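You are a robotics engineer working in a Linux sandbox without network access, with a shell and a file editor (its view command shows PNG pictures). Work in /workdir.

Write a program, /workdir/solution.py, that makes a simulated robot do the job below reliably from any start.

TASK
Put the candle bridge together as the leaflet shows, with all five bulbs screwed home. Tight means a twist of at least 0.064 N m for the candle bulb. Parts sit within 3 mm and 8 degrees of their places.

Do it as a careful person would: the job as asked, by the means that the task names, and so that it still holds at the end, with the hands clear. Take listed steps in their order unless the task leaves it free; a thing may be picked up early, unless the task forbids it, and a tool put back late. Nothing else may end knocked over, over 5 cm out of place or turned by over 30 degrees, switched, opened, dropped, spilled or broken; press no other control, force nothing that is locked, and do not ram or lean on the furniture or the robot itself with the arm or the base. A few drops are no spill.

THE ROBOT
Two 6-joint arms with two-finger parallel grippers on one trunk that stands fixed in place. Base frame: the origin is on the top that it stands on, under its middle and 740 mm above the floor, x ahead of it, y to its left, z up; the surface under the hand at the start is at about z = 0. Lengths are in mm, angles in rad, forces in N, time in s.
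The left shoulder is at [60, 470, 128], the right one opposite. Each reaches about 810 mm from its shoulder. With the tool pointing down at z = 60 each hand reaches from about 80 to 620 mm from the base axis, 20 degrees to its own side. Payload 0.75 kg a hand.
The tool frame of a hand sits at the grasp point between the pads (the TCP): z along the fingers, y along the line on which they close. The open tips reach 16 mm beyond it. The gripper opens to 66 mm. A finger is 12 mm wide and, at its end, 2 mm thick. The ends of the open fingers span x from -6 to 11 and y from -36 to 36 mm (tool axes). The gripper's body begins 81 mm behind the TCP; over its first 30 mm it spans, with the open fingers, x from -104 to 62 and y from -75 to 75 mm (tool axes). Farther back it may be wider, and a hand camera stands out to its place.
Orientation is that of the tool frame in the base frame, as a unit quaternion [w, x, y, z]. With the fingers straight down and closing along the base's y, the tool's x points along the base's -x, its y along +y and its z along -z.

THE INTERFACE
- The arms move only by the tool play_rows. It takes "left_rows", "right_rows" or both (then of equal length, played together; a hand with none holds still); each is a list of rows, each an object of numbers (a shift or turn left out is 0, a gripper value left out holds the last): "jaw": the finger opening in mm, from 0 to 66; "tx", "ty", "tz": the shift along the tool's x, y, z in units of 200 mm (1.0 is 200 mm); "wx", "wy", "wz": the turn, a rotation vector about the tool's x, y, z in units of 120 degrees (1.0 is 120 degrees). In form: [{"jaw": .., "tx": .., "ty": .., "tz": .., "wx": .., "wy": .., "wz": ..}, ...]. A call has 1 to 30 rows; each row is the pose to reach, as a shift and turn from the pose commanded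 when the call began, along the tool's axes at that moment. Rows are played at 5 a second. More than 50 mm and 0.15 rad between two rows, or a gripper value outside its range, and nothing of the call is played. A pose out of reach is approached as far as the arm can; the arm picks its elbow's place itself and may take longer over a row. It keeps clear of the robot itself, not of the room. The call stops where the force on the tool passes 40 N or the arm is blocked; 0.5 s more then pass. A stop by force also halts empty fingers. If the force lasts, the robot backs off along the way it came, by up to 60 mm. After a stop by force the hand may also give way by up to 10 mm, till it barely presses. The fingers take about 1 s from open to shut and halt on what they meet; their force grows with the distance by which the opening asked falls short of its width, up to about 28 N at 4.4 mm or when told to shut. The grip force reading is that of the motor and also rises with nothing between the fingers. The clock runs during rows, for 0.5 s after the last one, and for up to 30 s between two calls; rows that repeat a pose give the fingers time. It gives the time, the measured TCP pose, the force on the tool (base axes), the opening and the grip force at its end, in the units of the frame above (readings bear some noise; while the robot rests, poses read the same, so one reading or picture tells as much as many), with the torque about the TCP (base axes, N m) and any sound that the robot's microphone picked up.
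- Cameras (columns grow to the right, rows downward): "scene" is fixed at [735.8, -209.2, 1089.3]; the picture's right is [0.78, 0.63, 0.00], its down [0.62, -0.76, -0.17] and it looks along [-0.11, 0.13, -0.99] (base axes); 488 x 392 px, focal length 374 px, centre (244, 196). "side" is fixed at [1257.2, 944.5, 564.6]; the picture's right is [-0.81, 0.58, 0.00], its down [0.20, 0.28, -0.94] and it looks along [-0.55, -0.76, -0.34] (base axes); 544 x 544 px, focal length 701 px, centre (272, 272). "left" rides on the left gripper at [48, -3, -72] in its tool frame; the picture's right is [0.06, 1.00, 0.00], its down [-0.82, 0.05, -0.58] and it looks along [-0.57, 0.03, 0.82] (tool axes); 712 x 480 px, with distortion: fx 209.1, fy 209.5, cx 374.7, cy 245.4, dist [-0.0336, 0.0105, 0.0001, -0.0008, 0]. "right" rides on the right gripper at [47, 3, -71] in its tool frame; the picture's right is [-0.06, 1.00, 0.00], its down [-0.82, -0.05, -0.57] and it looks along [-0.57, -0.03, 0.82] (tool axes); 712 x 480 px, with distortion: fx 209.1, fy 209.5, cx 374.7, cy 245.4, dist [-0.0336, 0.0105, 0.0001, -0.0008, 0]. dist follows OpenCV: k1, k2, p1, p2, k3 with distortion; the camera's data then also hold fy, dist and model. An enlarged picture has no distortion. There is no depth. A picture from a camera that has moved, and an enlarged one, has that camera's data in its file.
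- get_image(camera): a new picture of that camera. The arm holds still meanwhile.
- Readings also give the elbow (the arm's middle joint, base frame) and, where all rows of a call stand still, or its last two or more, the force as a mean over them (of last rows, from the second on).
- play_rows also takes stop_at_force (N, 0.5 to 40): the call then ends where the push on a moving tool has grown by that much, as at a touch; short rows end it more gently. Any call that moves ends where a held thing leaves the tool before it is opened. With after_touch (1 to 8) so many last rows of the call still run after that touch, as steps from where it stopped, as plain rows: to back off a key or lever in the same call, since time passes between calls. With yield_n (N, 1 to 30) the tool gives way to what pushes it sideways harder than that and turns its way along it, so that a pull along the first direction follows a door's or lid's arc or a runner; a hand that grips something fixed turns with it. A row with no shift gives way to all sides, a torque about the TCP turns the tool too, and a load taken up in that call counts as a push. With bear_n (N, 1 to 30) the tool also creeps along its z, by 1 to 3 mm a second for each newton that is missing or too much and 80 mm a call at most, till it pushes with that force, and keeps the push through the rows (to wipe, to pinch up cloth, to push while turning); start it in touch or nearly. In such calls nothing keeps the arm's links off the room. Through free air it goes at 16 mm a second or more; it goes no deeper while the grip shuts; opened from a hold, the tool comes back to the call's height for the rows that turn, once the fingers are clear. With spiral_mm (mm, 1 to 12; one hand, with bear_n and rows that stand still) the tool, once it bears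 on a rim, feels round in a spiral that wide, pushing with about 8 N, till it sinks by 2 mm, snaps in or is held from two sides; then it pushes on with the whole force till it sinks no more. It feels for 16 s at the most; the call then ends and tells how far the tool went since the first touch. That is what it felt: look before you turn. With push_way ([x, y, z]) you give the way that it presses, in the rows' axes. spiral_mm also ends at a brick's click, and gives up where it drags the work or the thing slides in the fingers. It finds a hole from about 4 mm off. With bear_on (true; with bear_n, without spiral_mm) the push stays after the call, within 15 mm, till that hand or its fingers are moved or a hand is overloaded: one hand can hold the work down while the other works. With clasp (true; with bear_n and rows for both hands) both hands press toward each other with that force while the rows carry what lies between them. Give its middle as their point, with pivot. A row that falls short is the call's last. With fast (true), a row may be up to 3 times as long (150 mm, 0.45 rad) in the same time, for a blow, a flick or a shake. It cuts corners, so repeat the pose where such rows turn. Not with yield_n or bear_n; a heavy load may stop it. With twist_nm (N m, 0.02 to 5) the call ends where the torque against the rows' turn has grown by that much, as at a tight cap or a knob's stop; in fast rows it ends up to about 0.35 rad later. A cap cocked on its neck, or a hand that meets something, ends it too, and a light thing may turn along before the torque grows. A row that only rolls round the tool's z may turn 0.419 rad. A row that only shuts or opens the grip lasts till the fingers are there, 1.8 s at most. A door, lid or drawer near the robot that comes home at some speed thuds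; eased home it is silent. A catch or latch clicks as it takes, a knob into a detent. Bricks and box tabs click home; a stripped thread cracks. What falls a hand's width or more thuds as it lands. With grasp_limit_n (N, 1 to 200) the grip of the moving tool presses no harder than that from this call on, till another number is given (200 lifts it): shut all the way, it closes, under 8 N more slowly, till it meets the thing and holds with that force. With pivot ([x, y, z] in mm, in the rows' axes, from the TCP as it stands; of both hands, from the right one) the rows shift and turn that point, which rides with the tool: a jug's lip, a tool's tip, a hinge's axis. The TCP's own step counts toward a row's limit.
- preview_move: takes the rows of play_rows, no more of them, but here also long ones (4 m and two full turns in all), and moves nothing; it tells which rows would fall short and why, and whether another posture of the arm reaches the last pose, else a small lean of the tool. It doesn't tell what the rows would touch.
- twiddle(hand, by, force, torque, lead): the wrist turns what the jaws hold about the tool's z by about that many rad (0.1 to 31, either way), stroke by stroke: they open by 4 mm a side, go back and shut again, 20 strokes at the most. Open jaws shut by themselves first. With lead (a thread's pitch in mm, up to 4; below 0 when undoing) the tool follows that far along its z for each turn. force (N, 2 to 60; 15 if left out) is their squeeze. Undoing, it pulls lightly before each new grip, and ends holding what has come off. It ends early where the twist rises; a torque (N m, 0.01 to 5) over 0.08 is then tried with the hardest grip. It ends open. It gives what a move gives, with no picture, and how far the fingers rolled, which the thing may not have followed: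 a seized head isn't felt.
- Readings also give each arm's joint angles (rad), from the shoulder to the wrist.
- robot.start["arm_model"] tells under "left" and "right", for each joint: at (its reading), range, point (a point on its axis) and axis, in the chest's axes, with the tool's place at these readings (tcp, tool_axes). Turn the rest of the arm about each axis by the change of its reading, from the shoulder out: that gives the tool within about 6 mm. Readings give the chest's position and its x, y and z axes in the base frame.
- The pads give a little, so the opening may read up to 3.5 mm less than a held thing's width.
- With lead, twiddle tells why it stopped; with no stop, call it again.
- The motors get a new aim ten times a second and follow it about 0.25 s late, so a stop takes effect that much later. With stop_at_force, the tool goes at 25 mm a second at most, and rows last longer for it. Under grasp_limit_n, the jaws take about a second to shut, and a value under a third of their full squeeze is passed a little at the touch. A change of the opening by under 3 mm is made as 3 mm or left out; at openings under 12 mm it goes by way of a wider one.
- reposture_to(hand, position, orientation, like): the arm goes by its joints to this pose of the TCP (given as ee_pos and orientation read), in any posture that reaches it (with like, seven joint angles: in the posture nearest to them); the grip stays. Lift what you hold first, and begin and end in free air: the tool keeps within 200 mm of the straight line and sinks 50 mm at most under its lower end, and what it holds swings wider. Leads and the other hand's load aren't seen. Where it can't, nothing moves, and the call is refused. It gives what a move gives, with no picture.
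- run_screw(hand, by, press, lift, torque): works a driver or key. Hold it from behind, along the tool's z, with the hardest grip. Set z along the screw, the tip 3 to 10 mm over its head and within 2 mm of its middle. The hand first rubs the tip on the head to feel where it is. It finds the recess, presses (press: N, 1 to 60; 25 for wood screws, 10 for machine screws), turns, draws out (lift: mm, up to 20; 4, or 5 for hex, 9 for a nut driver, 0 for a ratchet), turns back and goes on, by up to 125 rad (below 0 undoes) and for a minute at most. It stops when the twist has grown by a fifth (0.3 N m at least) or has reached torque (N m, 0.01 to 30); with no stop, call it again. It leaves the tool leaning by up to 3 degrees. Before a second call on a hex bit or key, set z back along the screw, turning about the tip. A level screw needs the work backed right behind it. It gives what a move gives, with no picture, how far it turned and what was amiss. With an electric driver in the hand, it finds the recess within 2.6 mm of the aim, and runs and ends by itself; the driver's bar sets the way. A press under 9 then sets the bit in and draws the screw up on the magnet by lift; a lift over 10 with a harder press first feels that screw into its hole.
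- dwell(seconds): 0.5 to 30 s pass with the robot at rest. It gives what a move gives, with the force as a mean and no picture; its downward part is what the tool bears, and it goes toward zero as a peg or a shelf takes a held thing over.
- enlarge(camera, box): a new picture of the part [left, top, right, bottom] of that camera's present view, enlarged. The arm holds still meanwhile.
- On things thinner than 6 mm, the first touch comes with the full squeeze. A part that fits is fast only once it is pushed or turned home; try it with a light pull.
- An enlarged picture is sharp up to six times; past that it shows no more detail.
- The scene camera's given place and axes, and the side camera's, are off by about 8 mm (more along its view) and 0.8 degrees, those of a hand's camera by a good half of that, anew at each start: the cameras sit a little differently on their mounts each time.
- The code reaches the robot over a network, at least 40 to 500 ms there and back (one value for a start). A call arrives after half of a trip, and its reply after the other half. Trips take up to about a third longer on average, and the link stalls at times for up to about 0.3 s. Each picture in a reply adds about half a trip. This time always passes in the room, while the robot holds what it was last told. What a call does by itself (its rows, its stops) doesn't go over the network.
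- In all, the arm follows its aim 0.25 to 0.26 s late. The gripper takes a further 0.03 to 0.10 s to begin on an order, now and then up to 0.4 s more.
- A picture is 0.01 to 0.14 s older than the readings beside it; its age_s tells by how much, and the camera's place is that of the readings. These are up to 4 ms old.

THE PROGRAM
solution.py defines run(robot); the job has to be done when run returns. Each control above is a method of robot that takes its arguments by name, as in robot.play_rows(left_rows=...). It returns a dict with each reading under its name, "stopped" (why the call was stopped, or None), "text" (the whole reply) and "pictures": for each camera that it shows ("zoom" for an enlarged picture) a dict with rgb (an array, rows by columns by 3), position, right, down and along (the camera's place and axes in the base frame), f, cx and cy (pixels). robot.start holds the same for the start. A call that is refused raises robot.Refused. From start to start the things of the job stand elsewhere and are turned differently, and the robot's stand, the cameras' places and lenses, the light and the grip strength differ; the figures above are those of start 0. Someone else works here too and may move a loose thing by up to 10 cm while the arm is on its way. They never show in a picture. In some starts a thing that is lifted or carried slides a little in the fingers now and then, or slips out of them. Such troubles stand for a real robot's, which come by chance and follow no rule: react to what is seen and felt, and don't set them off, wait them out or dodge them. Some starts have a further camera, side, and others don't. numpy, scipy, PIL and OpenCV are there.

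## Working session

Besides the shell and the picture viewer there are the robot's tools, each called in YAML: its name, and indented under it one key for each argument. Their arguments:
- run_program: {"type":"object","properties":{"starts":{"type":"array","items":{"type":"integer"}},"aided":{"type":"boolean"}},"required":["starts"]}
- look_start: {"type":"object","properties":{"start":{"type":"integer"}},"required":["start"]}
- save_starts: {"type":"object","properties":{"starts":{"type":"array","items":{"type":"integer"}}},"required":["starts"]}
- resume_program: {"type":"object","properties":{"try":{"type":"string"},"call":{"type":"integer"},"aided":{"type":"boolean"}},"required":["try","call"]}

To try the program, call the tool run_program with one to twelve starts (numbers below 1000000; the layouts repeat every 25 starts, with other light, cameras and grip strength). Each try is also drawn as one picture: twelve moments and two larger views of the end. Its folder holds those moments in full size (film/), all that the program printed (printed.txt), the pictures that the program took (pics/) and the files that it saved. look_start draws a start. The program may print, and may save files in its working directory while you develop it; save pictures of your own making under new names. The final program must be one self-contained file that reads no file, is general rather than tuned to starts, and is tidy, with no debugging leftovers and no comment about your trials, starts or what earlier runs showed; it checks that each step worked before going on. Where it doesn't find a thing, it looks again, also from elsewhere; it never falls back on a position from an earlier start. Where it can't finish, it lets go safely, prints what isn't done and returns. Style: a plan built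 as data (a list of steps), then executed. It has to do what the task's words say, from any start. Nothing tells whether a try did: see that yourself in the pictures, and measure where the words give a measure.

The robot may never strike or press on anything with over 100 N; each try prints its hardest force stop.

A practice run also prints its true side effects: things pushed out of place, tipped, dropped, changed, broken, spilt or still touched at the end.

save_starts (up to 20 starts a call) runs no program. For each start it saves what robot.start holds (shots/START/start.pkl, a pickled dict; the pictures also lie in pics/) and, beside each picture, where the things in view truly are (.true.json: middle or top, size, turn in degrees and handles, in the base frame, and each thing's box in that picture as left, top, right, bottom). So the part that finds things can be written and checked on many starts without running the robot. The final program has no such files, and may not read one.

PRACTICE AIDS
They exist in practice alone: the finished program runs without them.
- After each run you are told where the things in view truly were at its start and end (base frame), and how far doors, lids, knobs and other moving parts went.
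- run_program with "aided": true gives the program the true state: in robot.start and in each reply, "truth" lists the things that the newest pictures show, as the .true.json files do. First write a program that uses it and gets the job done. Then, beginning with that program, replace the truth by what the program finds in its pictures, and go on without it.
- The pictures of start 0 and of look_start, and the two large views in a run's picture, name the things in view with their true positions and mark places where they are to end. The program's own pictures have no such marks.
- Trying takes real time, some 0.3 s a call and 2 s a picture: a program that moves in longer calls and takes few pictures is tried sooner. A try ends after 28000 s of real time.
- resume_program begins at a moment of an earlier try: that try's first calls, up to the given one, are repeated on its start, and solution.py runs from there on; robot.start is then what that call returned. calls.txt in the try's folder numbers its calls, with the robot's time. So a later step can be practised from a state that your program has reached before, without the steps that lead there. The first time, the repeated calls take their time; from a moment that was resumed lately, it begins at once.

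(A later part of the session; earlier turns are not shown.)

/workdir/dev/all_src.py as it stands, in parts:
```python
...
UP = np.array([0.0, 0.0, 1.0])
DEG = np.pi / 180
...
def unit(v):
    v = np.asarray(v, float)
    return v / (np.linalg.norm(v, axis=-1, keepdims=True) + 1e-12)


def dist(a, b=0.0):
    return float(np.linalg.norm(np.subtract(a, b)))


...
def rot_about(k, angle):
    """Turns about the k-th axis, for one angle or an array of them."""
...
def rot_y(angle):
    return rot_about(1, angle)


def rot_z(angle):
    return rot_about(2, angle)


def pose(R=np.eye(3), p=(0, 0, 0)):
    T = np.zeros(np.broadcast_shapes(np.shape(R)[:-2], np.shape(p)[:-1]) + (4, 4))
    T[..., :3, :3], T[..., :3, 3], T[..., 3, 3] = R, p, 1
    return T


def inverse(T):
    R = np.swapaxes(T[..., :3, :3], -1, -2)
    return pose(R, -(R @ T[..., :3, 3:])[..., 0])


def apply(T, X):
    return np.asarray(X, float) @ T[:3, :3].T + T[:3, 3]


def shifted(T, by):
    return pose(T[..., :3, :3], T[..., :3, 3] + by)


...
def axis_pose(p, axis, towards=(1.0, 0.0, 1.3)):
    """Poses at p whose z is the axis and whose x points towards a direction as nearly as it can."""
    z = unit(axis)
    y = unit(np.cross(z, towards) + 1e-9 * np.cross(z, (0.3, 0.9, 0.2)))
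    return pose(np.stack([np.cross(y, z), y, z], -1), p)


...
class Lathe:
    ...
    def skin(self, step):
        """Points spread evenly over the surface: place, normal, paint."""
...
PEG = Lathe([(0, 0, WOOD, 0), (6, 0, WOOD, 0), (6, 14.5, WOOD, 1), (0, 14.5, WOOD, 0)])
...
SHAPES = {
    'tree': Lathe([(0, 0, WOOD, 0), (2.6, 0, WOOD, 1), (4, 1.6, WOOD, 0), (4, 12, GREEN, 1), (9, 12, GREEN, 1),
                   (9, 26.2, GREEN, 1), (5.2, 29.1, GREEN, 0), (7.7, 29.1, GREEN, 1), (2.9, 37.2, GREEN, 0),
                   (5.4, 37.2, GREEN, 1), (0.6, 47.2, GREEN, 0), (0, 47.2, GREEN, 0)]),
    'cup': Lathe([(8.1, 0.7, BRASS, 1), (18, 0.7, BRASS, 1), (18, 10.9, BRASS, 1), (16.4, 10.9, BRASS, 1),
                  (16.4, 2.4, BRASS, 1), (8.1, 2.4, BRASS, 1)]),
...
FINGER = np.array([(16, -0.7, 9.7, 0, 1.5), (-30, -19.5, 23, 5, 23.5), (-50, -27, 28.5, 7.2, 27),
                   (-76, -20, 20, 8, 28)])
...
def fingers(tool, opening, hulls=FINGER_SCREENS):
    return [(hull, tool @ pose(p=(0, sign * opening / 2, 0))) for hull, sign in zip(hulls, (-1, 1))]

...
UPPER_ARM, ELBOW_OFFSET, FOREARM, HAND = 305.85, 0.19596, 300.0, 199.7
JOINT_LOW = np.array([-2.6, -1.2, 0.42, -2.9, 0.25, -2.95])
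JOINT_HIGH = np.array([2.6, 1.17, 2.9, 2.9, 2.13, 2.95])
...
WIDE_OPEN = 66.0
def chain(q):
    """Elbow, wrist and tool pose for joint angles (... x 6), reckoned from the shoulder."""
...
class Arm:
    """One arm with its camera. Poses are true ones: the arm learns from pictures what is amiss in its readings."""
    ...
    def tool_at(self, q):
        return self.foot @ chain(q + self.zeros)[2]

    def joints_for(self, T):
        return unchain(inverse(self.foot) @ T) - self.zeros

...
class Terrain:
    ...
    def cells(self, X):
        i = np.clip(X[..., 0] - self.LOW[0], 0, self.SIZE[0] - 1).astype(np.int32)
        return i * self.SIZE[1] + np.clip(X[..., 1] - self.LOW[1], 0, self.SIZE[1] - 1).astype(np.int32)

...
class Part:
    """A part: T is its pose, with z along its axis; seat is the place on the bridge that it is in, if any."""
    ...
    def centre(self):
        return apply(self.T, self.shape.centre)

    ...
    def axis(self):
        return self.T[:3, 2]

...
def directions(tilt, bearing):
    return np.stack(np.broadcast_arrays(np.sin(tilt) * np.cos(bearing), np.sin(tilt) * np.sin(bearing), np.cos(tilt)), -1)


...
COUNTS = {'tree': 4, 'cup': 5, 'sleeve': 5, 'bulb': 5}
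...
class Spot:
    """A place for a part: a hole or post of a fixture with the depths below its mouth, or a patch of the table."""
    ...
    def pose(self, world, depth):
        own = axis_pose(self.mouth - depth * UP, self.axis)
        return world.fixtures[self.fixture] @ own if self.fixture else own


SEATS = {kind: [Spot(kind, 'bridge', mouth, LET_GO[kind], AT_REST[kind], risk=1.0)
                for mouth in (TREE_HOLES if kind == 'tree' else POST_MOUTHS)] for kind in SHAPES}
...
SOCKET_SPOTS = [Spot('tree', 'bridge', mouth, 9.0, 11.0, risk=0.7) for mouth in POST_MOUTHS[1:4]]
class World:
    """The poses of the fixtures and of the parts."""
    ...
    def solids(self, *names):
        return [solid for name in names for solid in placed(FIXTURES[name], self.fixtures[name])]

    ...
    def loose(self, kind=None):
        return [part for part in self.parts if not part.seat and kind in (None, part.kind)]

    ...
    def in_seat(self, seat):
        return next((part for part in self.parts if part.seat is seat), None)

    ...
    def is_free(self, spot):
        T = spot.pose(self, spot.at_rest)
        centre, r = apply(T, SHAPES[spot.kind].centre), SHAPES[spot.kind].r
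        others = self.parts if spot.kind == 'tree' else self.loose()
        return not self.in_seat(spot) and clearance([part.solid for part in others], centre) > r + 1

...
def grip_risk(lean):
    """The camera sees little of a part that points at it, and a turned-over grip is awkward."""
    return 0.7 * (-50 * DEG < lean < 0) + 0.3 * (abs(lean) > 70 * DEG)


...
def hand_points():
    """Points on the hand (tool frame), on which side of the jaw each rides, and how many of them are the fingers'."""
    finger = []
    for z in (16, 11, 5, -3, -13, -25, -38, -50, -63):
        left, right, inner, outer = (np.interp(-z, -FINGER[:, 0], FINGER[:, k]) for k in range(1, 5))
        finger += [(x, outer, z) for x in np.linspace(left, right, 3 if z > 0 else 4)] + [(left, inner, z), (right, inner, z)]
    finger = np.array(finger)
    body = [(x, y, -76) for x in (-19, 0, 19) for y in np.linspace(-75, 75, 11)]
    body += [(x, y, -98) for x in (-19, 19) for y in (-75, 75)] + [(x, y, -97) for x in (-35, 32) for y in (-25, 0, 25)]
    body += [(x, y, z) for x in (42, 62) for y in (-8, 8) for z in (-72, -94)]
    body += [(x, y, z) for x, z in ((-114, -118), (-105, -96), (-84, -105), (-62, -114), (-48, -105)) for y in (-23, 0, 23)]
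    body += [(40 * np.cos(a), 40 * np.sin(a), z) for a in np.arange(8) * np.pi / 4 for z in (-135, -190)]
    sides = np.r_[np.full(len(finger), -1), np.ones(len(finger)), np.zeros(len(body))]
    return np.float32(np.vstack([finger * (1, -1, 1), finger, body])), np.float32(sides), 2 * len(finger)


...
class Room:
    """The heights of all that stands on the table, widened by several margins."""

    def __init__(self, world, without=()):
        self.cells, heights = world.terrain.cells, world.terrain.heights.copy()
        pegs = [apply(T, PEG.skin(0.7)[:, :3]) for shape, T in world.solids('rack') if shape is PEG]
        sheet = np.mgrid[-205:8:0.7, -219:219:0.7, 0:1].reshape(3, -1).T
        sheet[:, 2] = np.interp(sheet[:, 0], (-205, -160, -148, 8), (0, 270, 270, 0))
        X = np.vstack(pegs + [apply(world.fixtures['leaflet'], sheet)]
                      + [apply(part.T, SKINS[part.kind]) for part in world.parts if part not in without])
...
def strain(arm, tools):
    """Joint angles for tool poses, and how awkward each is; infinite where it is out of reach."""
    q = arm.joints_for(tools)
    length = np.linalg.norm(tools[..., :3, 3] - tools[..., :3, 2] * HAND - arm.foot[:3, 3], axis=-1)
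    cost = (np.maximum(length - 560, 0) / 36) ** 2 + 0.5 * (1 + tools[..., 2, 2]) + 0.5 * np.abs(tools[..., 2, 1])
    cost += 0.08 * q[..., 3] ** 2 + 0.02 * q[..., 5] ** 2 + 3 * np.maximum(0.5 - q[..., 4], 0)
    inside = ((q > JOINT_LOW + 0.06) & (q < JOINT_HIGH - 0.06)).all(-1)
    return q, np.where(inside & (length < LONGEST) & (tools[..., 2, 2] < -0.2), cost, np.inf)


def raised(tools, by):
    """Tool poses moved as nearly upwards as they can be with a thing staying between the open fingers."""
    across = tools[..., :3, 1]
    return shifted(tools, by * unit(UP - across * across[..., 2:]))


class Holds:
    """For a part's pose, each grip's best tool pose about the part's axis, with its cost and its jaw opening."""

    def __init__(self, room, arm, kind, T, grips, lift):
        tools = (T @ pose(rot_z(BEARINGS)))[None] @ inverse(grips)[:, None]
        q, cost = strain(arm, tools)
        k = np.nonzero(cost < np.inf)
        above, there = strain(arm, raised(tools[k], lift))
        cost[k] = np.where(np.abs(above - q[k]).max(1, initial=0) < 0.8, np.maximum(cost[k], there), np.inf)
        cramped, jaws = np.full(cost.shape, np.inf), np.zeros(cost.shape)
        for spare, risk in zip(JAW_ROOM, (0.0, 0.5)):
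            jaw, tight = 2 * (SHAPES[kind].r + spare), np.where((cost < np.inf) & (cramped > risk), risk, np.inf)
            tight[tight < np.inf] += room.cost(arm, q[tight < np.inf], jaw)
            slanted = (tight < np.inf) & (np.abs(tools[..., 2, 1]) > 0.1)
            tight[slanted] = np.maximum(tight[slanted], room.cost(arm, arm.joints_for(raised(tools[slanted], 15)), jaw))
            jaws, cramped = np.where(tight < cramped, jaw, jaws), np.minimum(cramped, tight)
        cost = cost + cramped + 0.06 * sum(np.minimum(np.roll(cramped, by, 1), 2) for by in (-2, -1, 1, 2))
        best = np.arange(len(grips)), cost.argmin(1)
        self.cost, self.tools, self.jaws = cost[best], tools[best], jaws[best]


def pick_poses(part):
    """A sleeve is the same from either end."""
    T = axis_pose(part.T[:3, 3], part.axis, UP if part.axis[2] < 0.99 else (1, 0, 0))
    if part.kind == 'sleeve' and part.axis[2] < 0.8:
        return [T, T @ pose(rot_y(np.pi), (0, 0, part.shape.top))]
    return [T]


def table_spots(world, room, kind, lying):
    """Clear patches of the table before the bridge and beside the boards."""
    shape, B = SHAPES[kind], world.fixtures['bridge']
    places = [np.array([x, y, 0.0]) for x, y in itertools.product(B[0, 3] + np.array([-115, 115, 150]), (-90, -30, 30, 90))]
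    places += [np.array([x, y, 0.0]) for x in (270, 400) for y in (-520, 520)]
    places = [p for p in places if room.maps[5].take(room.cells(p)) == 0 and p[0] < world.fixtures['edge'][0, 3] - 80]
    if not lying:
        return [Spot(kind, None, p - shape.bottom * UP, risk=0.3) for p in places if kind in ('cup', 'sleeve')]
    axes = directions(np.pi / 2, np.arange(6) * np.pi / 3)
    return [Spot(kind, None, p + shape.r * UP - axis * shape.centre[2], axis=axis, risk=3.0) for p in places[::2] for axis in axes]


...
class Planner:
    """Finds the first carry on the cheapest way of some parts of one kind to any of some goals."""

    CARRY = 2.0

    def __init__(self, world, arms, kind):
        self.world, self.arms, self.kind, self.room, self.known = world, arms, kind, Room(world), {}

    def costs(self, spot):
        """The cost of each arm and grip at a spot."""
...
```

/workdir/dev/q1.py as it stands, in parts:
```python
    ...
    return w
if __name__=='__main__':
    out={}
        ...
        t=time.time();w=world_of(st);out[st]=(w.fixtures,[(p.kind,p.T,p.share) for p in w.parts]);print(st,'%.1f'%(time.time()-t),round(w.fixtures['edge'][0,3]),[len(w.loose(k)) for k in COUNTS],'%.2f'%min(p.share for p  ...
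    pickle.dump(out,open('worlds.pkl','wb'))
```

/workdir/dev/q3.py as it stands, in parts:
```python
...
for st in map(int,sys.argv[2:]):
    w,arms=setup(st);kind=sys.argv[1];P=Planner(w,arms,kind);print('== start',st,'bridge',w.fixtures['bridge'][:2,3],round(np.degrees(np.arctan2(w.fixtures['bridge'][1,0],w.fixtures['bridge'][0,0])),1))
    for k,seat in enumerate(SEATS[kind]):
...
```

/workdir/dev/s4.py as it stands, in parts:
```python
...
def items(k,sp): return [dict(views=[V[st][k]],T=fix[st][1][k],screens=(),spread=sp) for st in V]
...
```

View /workdir/m.png

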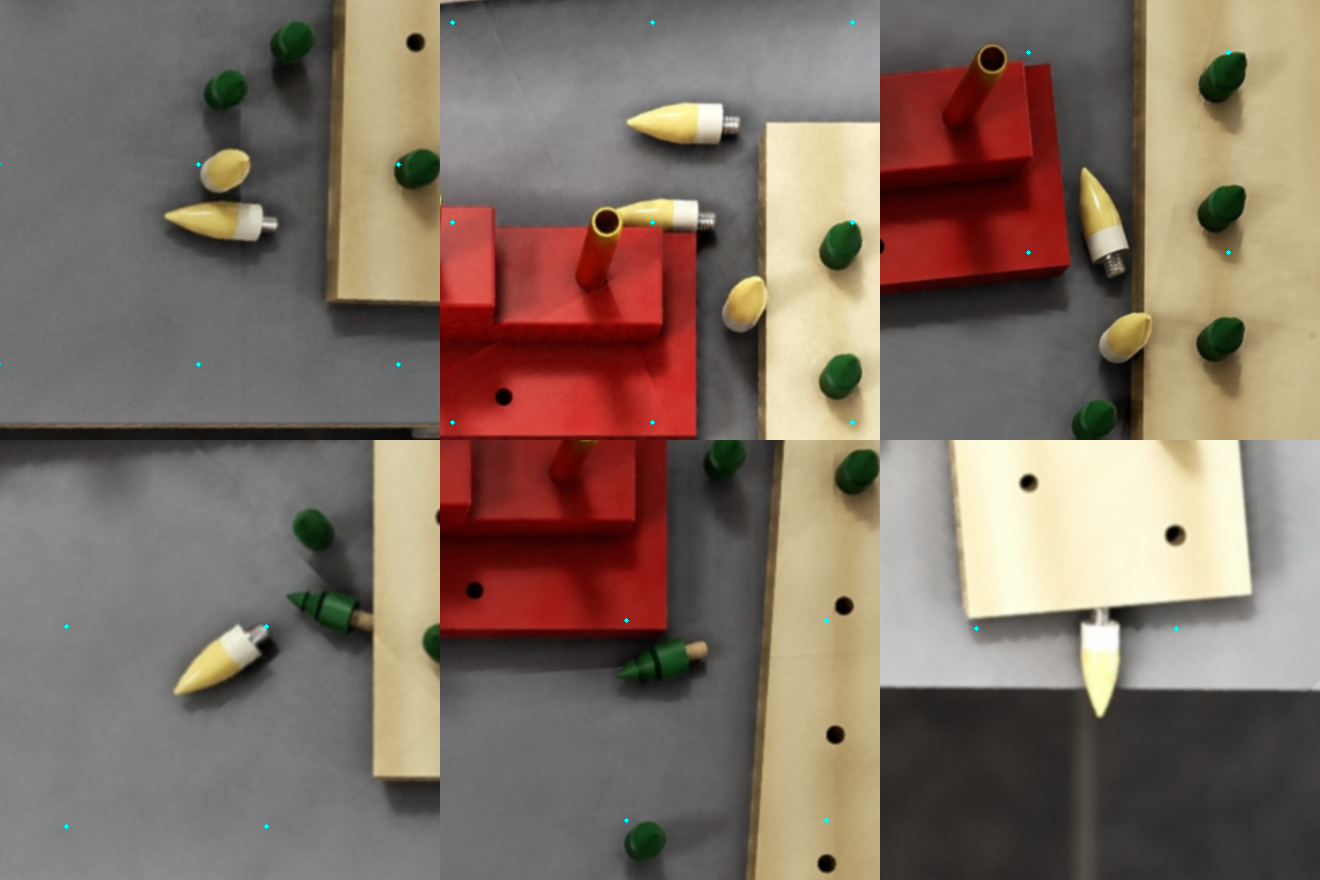

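```bash
cd /workdir; cat > src/h_plan.py <<'E'


# ---------------------------------------------------------------- room for the hand

def hand_points():
    """Points on the hand (tool frame), on which side of the jaw each rides, and how many of them are the fingers'."""
    finger = []
    for z in (16, 11, 5, -3, -13, -25, -38, -50, -63):
        left, right, inner, outer = (np.interp(-z, -FINGER[:, 0], FINGER[:, k]) for k in range(1, 5))
        finger += [(x, outer, z) for x in np.linspace(left, right, 3 if z > 0 else 4)] + [(left, inner, z), (right, inner, z)]
    finger = np.array(finger)
    body = [(x, y, -76) for x in (-19, 0, 19) for y in np.linspace(-75, 75, 11)]
    body += [(x, y, -98) for x in (-19, 19) for y in (-75, 75)] + [(x, y, -97) for x in (-35, 32) for y in (-25, 0, 25)]
    body += [(x, y, z) for x in (42, 62) for y in (-8, 8) for z in (-72, -94)]
    body += [(x, y, z) for x, z in ((-114, -118), (-105, -96), (-84, -105), (-62, -114), (-48, -105)) for y in (-23, 0, 23)]
    body += [(40 * np.cos(a), 40 * np.sin(a), z) for a in np.arange(8) * np.pi / 4 for z in (-135, -190)]
    sides = np.r_[np.full(len(finger), -1), np.ones(len(finger)), np.zeros(len(body))]
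    return np.float32(np.vstack([finger * (1, -1, 1), finger, body])), np.float32(sides), 2 * len(finger)


HAND_POINTS, JAW_SIDES, FINGER_POINTS = hand_points()
ARM_POINTS = 8
# Room sideways (by its number) and below that fingers, body and arm must have, should have and would like,
# and what each lack costs; last, the room on a journey.
ROOM_SIZES = (0, 2, 4, 8, 14, 42, 60)
ROOM_NEEDS = np.repeat([((0, 0), (1, 1), (2, 2), (4, 18)), ((2, 4), (3, 7), (4, 12), (4, 20)),
                        ((5, 40), (5, 50), (6, 60), (6, 62))],
                       (FINGER_POINTS, len(HAND_POINTS) - FINGER_POINTS, ARM_POINTS), 0).astype(np.int32)
ROOM_COSTS = (np.inf, 1.2, 0.4)
SKINS = {kind: shape.skin(0.7)[:, :3] for kind, shape in SHAPES.items()}
LONGEST = 598.0


class Room:
    """The heights of all that stands on the table, widened by several margins."""

    def __init__(self, world, without=()):
        self.cells, heights = world.terrain.cells, world.terrain.heights.copy()
        pegs = [apply(T, PEG.skin(0.7)[:, :3]) for shape, T in world.solids('rack') if shape is PEG]
        sheet = np.mgrid[-205:8:0.7, -219:219:0.7, 0:1].reshape(3, -1).T
        sheet[:, 2] = np.interp(sheet[:, 0], (-205, -160, -148, 8), (0, 270, 270, 0))
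        X = np.vstack(pegs + [apply(world.fixtures['leaflet'], sheet)]
                      + [apply(part.T, SKINS[part.kind]) for part in world.parts if part not in without])
        np.maximum.at(heights.ravel(), self.cells(X), np.round(X[:, 2]).astype(np.int16))
        self.maps = np.array([cv2.dilate(heights, cv2.getStructuringElement(
            cv2.MORPH_ELLIPSE if r < 20 else cv2.MORPH_RECT, (2 * r + 1,) * 2)) for r in ROOM_SIZES])

    def spare(self, X, needs):
        return (X[..., 2] - needs[:, 1] - self.maps.take(self.cells(X) + needs[:, 0] * self.maps[0].size)).min(-1)

    @staticmethod
    def points(arm, q, jaw):
        elbow, wrist, tool = chain(q + arm.zeros)
        tool = np.float32(arm.foot @ tool)
        hand = HAND_POINTS @ np.swapaxes(tool[:, :3, :3], 1, 2) + tool[:, None, :3, 3]
        hand += JAW_SIDES[:, None] * (tool[:, :3, 1] * np.float32(jaw / 2).reshape(-1, 1))[:, None]
        links = [elbow * 0.6, elbow * 0.8] + [elbow + (wrist - elbow) * t for t in np.linspace(0, 1, ARM_POINTS - 2)]
        return np.concatenate([hand, np.float32(apply(arm.foot, np.stack(links, 1)))], 1)

    def cost(self, arm, q, jaw):
        """How cramped the arm is at each set of joint angles."""
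        X, cost, k = self.points(arm, q, jaw), np.zeros(len(q)), np.arange(len(q))
        for rung in (2, 1, 0):
            k = k[self.spare(X[k], ROOM_NEEDS[:, rung]) < 0]
            cost[k] = ROOM_COSTS[rung]
        return cost

    def headroom(self, arm, q):
        """The height that the arm and its load have to spare on a journey, at each set of joint angles."""
        spare = self.spare(self.points(arm, q, max(arm.jaw, arm.opening)), ROOM_NEEDS[:, 3])
        if arm.held:
            T = arm.tool_at(q) @ arm.held.grip
            load = arm.held.part.shape.corners @ np.swapaxes(T[:, :3, :3], 1, 2) + T[:, None, :3, 3]
            spare = np.minimum(spare, self.spare(load, ROOM_NEEDS[:1, 3]))
        return spare


def raised(tools, by):
    """Tool poses moved as nearly upwards as they can be with a thing staying between the open fingers."""
    across = tools[..., :3, 1]
    return shifted(tools, by * unit(UP - across * across[..., 2:]))


def column(arm, T):
    """Joint angles on the way up from a tool pose, every 10 mm, drawn in where the arm is too short."""
    rises = np.arange(0.0, 380, 10)[:, None]
    tools = shifted(raised(T, np.minimum(rises, 30) * bool(not arm.held)),
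                    (rises - np.minimum(rises, 30) * bool(not arm.held)) * UP)
    wrists = tools[:, :3, 3] - tools[:, :3, 2] * HAND - arm.foot[:3, 3]
    beyond = np.hypot(*wrists[:, :2].T) - np.sqrt(np.maximum(max(LONGEST, dist(wrists[0])) ** 2 - wrists[:, 2] ** 2, 4e4))
    path = arm.joints_for(shifted(tools, -unit(wrists * (1, 1, 0)) * np.maximum(beyond, 0)[:, None]))
    for below, q in zip(path, path[1:]):
        if np.abs(q - below)[3:].max() > 0.3 or q[4] < JOINT_LOW[4] + 0.03:
            q[3:] = below[3:]
        np.clip(q, JOINT_LOW, JOINT_HIGH, out=q)
    return path


def first_clear(room, arm, path):
    return int(np.argmax(np.r_[room.headroom(arm, path[:-1]) >= 0, True]))


def route(room, arm, goal):
    """The lowest clear way to a tool pose, as three joint paths: up, across and down."""
    columns = [column(arm, T) for T in (arm.tool, goal)]
    clear = [first_clear(room, arm, path) for path in columns]
    heights = [arm.tool_at(path)[:, 2, 3] for path in columns]
    for level in range(0, 460, 15):
        up, down = (path[:max(k, np.searchsorted(z, level)) + 1] for path, k, z in zip(columns, clear, heights))
        across = np.linspace(up[-1], down[-1], int(np.abs(up[-1] - down[-1]) @ (70, 70, 50, 20, 20, 12)) + 2)
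        if room.headroom(arm, across).min() >= -2:
            return up, across, down[::-1]
    return None


# ---------------------------------------------------------------- choosing grips and carries

PAD = np.array([4.5, 0.7, 11.0])
BEARINGS = np.arange(90) * 4 * DEG
ABOVE = 14.0
JAW_ROOM = (7.0, 3.5)


def grip_pose(height, lean, pad=PAD):
    """A part's pose in the tool when a point of the pads is at a height on its axis and the tool leans from that axis."""
    R = rot_y(np.pi - lean * DEG)
    return inverse(pose(R, height * UP - R @ pad))


class Grips:
    """Ways to hold a part: for each one its pose in the tool, its width between the pads and a risk."""

    def __init__(self, rows):
        self.rows = rows
        self.poses, self.widths, self.risks = (np.array(values) for values in zip(*rows))


def firm_grips(kind, heights):
    """The camera sees little of a part that points at it, and a turned-over grip is awkward."""
    leans = [0] + [sign * lean for lean in (12, 24, 35, 45, 55, 65, 78, 90, 110, 130) for sign in (1, -1)]
    return Grips([(grip_pose(height, lean), 2 * SHAPES[kind].r, risk + 0.7 * (-50 < lean < 0) + 0.3 * (abs(lean) > 70))
                  for height, risk in heights for lean in leans])


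def slight_grips(kind, heights):
    """Holds with the very fingertips or from end to end, good enough to shift a part along the table."""
    shape = SHAPES[kind]
    rows = [(grip_pose(height, lean, np.array([x, 0.7, 13.5])), 2 * shape.r, 1.0 + 0.3 * (x != 4.5))
            for height in heights for lean in range(-150, 180, 10) for x in (4.5, 4.5 - 3 * np.sign(lean * np.cos(lean * DEG)))]
    for angle, x in itertools.product((90, -90), (4.5, 2.5, 6.5)):
        R = rot_about(0, angle * DEG)
        rows.append((pose(R, (x, 0.7, 11) - R @ shape.centre), shape.top - shape.bottom, 1.2 + 0.3 * (x != 4.5)))
    return Grips(rows)


FIRM = {'tree': firm_grips('tree', ((20, 0), (24.5, 0.1))), 'cup': firm_grips('cup', ((6.5, 0), (9, 0.15))),
        'sleeve': firm_grips('sleeve', ((30, 0.1), (48, 0))), 'bulb': firm_grips('bulb', ((17.5, 0), (23, 0.4)))}
SLIGHT = {'tree': slight_grips('tree', (15, 20, 25)), 'cup': slight_grips('cup', (6, 9)),
          'sleeve': slight_grips('sleeve', (8, 30, 52)), 'bulb': slight_grips('bulb', (14, 20, 27, 32))}


def strain(arm, tools):
    """Joint angles for tool poses, and how awkward each is; infinite where it is out of reach."""
    q = arm.joints_for(tools)
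    length = np.linalg.norm(tools[..., :3, 3] - tools[..., :3, 2] * HAND - arm.foot[:3, 3], axis=-1)
    cost = (np.maximum(length - 560, 0) / 36) ** 2 + 0.5 * (1 + tools[..., 2, 2]) + 0.5 * np.abs(tools[..., 2, 1])
    cost += 0.08 * q[..., 3] ** 2 + 0.02 * q[..., 5] ** 2 + 3 * np.maximum(0.5 - q[..., 4], 0)
    inside = ((q > JOINT_LOW + 0.04) & (q < JOINT_HIGH - 0.06)).all(-1)
    return q, np.where(inside & (length < LONGEST) & (tools[..., 2, 2] < 0.1), cost, np.inf)


def judge(room, arm, tools, widths, lift):
    """The cost of each tool pose for taking or leaving a part of some width, and the jaw opening to use."""
    q, cost = strain(arm, tools)
    k, widths = cost < np.inf, np.broadcast_to(widths, cost.shape)
    above, there = strain(arm, raised(tools[k], lift))
    cost[k] = np.where(np.abs(above - q[k]).max(1, initial=0) < 0.8, np.maximum(cost[k], there), np.inf)
    cramped, jaws = np.full(cost.shape, np.inf), np.zeros(cost.shape)
    for spare, risk in zip(JAW_ROOM, (0.0, 0.5)):
        jaw, tight = np.minimum(widths + 2 * spare, WIDE_OPEN), np.where((cost < np.inf) & (cramped > risk), risk, np.inf)
        k = tight < np.inf
        tight[k] += room.cost(arm, q[k], jaw[k])
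        k = (tight < np.inf) & (np.abs(tools[..., 2, 1]) > 0.1)
        tight[k] = np.maximum(tight[k], room.cost(arm, arm.joints_for(raised(tools[k], 15)), jaw[k]))
        jaws, cramped = np.where(tight < cramped, jaw, jaws), np.minimum(cramped, tight)
    return cost + cramped, jaws


class Holds:
    """For a part's pose, each grip's best tool pose about the part's axis, with its cost and its jaw opening."""

    def __init__(self, room, arm, T, grips, lift):
        tools = (T @ pose(rot_z(BEARINGS)))[None] @ inverse(grips.poses)[:, None]
        cost, jaws = judge(room, arm, tools, grips.widths[:, None], lift)
        beside = sum(np.minimum(np.roll(cost, by, 1), 4) for by in (-2, -1, 1, 2)) / 4
        cost = 0.85 * cost + 0.15 * beside
        best = np.arange(len(tools)), cost.argmin(1)
        self.cost, self.tools, self.jaws = cost[best], tools[best], jaws[best]


def pick_poses(part):
    """A sleeve is the same from either end."""
    T = axis_pose(part.T[:3, 3], part.axis, UP if abs(part.axis[2]) < 0.99 else (1, 0, 0))
    if part.kind == 'sleeve' and part.axis[2] < 0.8:
        return [T, T @ pose(rot_y(np.pi), (0, 0, part.shape.top))]
    return [T]


def table_spots(world, room, kind, lying):
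    """Clear patches of the table before the bridge and beside the boards."""
    shape, B = SHAPES[kind], world.fixtures['bridge']
    places = [np.array([x, y, 0.0]) for x, y in itertools.product(B[0, 3] + np.array([-115, 115]), (-90, -30, 30, 90))]
    places += [np.array([x, y, 0.0]) for x, y in itertools.product((330, 460), (-560, -490, -340, 340, 490, 560))]
    places = [p for p in places if room.maps[6 if lying else 5].take(room.cells(p)) == 0
              and p[0] < world.fixtures['edge'][0, 3] - 80]
    if not lying:
        return [Spot(kind, None, p - shape.bottom * UP, risk=0.3) for p in places if kind in ('cup', 'sleeve')]
    axes = directions(np.pi / 2, np.arange(8) * np.pi / 4)
    return [Spot(kind, None, p + shape.r * UP - axis * shape.centre[2], axis=axis, risk=3.0)
            for side in (-1, 1) for p in sorted(places, key=lambda p: dist(p, (400, side * 400, 0)))[:1] for axis in axes]


class Carry:
    """An arm takes a part at a tool pose, with a jaw opening, for a spot; grip is the part's pose in the tool."""

    def __init__(self, cost, arm, part, T, tool, jaw, width, spot):
        self.cost, self.arm, self.part, self.tool, self.jaw, self.width, self.spot = cost, arm, part, tool, jaw, width, spot
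        self.grip = inverse(tool) @ T


class Planner:
    """Finds the first carry on the cheapest way of some parts of one kind to any of some goals."""

    CARRY = 2.0

    def __init__(self, world, arms, kind, goals=None, without=()):
        self.world, self.arms, self.kind, self.without = world, arms, kind, without
        self.room, self.known = Room(world, without), {}
        self.upright = [spot for spot in SOCKET_SPOTS + SEATS['bulb'] if spot.kind == kind and world.is_free(spot)]
        self.upright += table_spots(world, self.room, kind, False)
        self.lying = table_spots(world, self.room, kind, True)
        self.goals = goals or self.upright + self.lying

    def holds(self, arm, spot, grips):
        return Holds(self.room, arm, spot.pose(self.world, spot.let_go), grips, spot.let_go + ABOVE)

    def costs(self, spot):
        """The cost of each arm and firm grip at a spot."""
        if spot not in self.known:
            self.known[spot] = np.array([self.holds(arm, spot, FIRM[self.kind]).cost for arm in self.arms])
        return self.known[spot]

    def stages(self):
        """Ever more spots, each with the cost of getting on from it to a goal, and the cost that is good enough."""
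        for stations, good_enough in (([], 6.5), (self.upright, 13.0), (self.upright + self.lying, 16.0)):
            spots = self.goals + [spot for spot in stations if spot not in self.goals]
            there = np.array([self.costs(spot) for spot in spots])
            left = np.array([0 if spot in self.goals else np.inf for spot in spots])
            for _ in range(3):
                onward = there + FIRM[self.kind].risks + self.CARRY + (there + left[:, None, None]).min(0)
                left = np.minimum(left, onward.min((1, 2)) + [spot.risk for spot in spots])
            yield spots, left, good_enough

    def first_carry(self, parts):
        rooms = {part: Room(self.world, [part, *self.without]) for part in parts}
        places = [(part, T, a, arm) for part in parts for T in pick_poses(part) for a, arm in enumerate(self.arms)]
        grips, choices = FIRM[self.kind], []
        picks = [Holds(rooms[part], arm, T, grips, 25.0) for part, T, _, arm in places]

        def choose(place, holds, grips, onward, spots):
            part, T, _, arm = place
            total = onward + holds.cost + grips.risks + self.CARRY
            s, g = np.unravel_index(total.argmin(), total.shape)
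            if total[s, g] < np.inf:
                choices.append(Carry(total[s, g], arm, part, T, holds.tools[g], holds.jaws[g], grips.widths[g], spots[s]))

        def best():
            return min(choices, key=lambda carry: carry.cost + carry.part.failures, default=None)

        for spots, left, good_enough in self.stages():
            there = np.array([self.costs(spot) for spot in spots]) + left[:, None, None]
            for place, holds in zip(places, picks):
                choose(place, holds, grips, there[:, place[2]], spots)
            if choices and best().cost < good_enough:
                return best()
        flat = [k for k, spot in enumerate(spots) if not spot.fixture and left[k] < np.inf]
        for place in places if flat else ():
            part, T, _, arm = place
            cost = Holds(rooms[part], arm, T, SLIGHT[self.kind], 12.0).cost + SLIGHT[self.kind].risks
            if cost.min() < np.inf:
                grips = Grips([SLIGHT[self.kind].rows[g] for g in np.argsort(cost)[:8]])
                onward = np.array([self.holds(arm, spots[k], grips).cost + left[k] for k in flat])
                choose(place, Holds(rooms[part], arm, T, grips, 12.0), grips, onward, [spots[k] for k in flat])
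        return best()

    def leave(self, carry):
        """The spot, the tool pose there and the jaw opening that suit the grip that a part is truly held in."""
        grips = Grips([(carry.grip, carry.width, 0.0)])
        holds = self.holds(carry.arm, carry.spot, grips)
        if holds.cost[0] < np.inf:
            return carry.spot, holds.tools[0], holds.jaws[0]
        spots, left, _ = list(self.stages())[-1]
        holds = [self.holds(carry.arm, spot, grips) for spot in spots]
        total = np.minimum(left, 50) + [hold.cost[0] for hold in holds]
        k = total.argmin()
        return (spots[k], holds[k].tools[0], holds[k].jaws[0]) if total[k] < np.inf else None
E
cat > dev/q2.py <<'E'
from lib import *
worlds=pickle.load(open('worlds.pkl','rb'))
class Fake: pass
def setup(st):
    r=Fake();r.start=pickle.load(open(f'/workdir/shots/{st}/start.pkl','rb'))
    F,P=worlds[st];w=World(dict(F));w.parts=[Part(k,T) for k,T,s in P]
    return w,[Arm(r,'left'),Arm(r,'right')]
def gname(m):
    G=m.grip
    if abs(G[1,2])>.7: return 'ends'
    lean=np.degrees(np.arctan2(-G[0,2],-G[2,2]));return 'h%d/%d%s'%(apply(inverse(G),PAD)[2]+.5,round(lean),'r%d'%np.degrees(np.arcsin(m.tool[2,1])) if abs(m.tool[2,1])>.05 else '')
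if __name__=='__main__':
  for st in map(int,sys.argv[1:]):
    w,arms=setup(st);t=time.time();n=0
    for kind in COUNTS:
        seats=sorted(SEATS[kind],key=lambda s:abs(s.pose(w,0)[1,3])) if kind=='tree' else SEATS[kind] if kind=='bulb' else SEATS[kind][::-1];out=kind+': ';costs=[0]
        for seat in seats:
            for k in range(5):
                if w.in_seat(seat) or not w.loose(kind): break
                m=Planner(w,arms,kind,[seat]).first_carry(w.loose(kind))
                if not m:
                    out+=' NONE'+str([(p.centre.round(),round(np.degrees(np.arccos(p.axis[2])))) for p in w.loose(kind)]);break
                n+=1;costs.append(m.cost);out+=' %s%d:%s>%s(%.1f)'%(m.arm.side[0],round(np.degrees(np.arccos(m.part.axis[2]))),gname(m),'S%d'%SEATS[kind].index(seat) if m.spot is seat else (m.spot.fixture or 'table')+str(np.int_(m.spot.mouth[:2])),m.cost)
                m.part.T=m.spot.pose(w,m.spot.at_rest);m.part.seat=seat if m.spot is seat else None
            out+=' |'
        print(out) if len(sys.argv)<6 or 'NONE' in out or max(costs)>9 else 0
    print('== start',st,'carries',n,'%.1fs'%(time.time()-t))
E
cd dev; (python3 q2.py 0 1 2 3 4 5 6 7 8 9 10 11 > a.txt &  python3 q2.py 12 13 14 15 16 17 18 19 20 21 22 23 > b.txt; wait); cat a.txt b.txt | cut -c1-330
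```

```text
== start 0 carries 22 13.4s
== start 1 carries 22 13.9s
== start 2 carries 22 14.9s
== start 3 carries 21 13.5s
bulb:  l0:h17/24>bridge[-20  82](5.2) r0:h17/24>S0(2.1) | l0:h23/55>S1(3.8) | l1:h17/45>S2(2.6) | l0:h23/24>S3(2.5) | l90:ends>table[440 509](9.1) l90:h17/55>S4(2.7) |
== start 4 carries 23 11.3s
== start 5 carries 23 12.5s
== start 6 carries 23 14.9s
== start 7 carries 23 9.9s
== start 8 carries 24 12.1s
== start 9 carries 23 9.7s
== start 10 carries 22 9.3s
== start 11 carries 22 9.3s
bulb:  l0:h23/24>bridge[-20  82](5.9) r0:h17/45>S0(2.4) | l0:h23/45>S1(3.9) | l90:h17/-78>S2(3.1) | l90:h17/130>table[440 509](9.2) l90:h17/55>S3(2.7) | l96:ends>table[440 509](9.0) l90:h17/65>S4(2.7) |
== start 12 carries 26 16.8s
== start 13 carries 22 11.7s
== start 14 carries 23 10.4s
== start 15 carries 22 11.9s
bulb:  l0:h23/35>bridge[-20   0](5.9) r0:h17/35>S0(2.2) | l90:h23/55>S1(3.9) | l0:h23/35>S2(2.7) | l0:h17/12>S3(2.7) | l90:ends>table[440 509](10.6) l90:h17/65>S4(2.7) |
== start 16 carries 23 10.4s
== start 17 carries 24 12.3s
== start 18 carries 22 12.2s
== start 19 carries 23 13.0s
== start 20 carries 22 12.6s
tree:  l0:h20/45>S2(3.7) | l0:h20/24>bridge[-20  82](6.0) r0:h20/55>S1(3.2) | l0:h24/24>S3(2.4) | l90:ends>table[436 490](11.9) l90:h20/65>bridge[-20   0](5.7) r0:h20/35>S0(2.3) |
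== start 21 carries 24 10.9s
== start 22 carries 21 8.3s
bulb:  l0:h23/12>bridge[-20 165](5.6) r0:h17/35>S0(2.2) | l0:h23/65>S1(5.1) | l0:h23/55>S2(3.0) | l90:h17/-78>S3(3.1) | l90:h30/130r-4>table[479 470](9.3) l90:h17/-65>S4(2.7) |
== start 23 carries 23 9.8s
```

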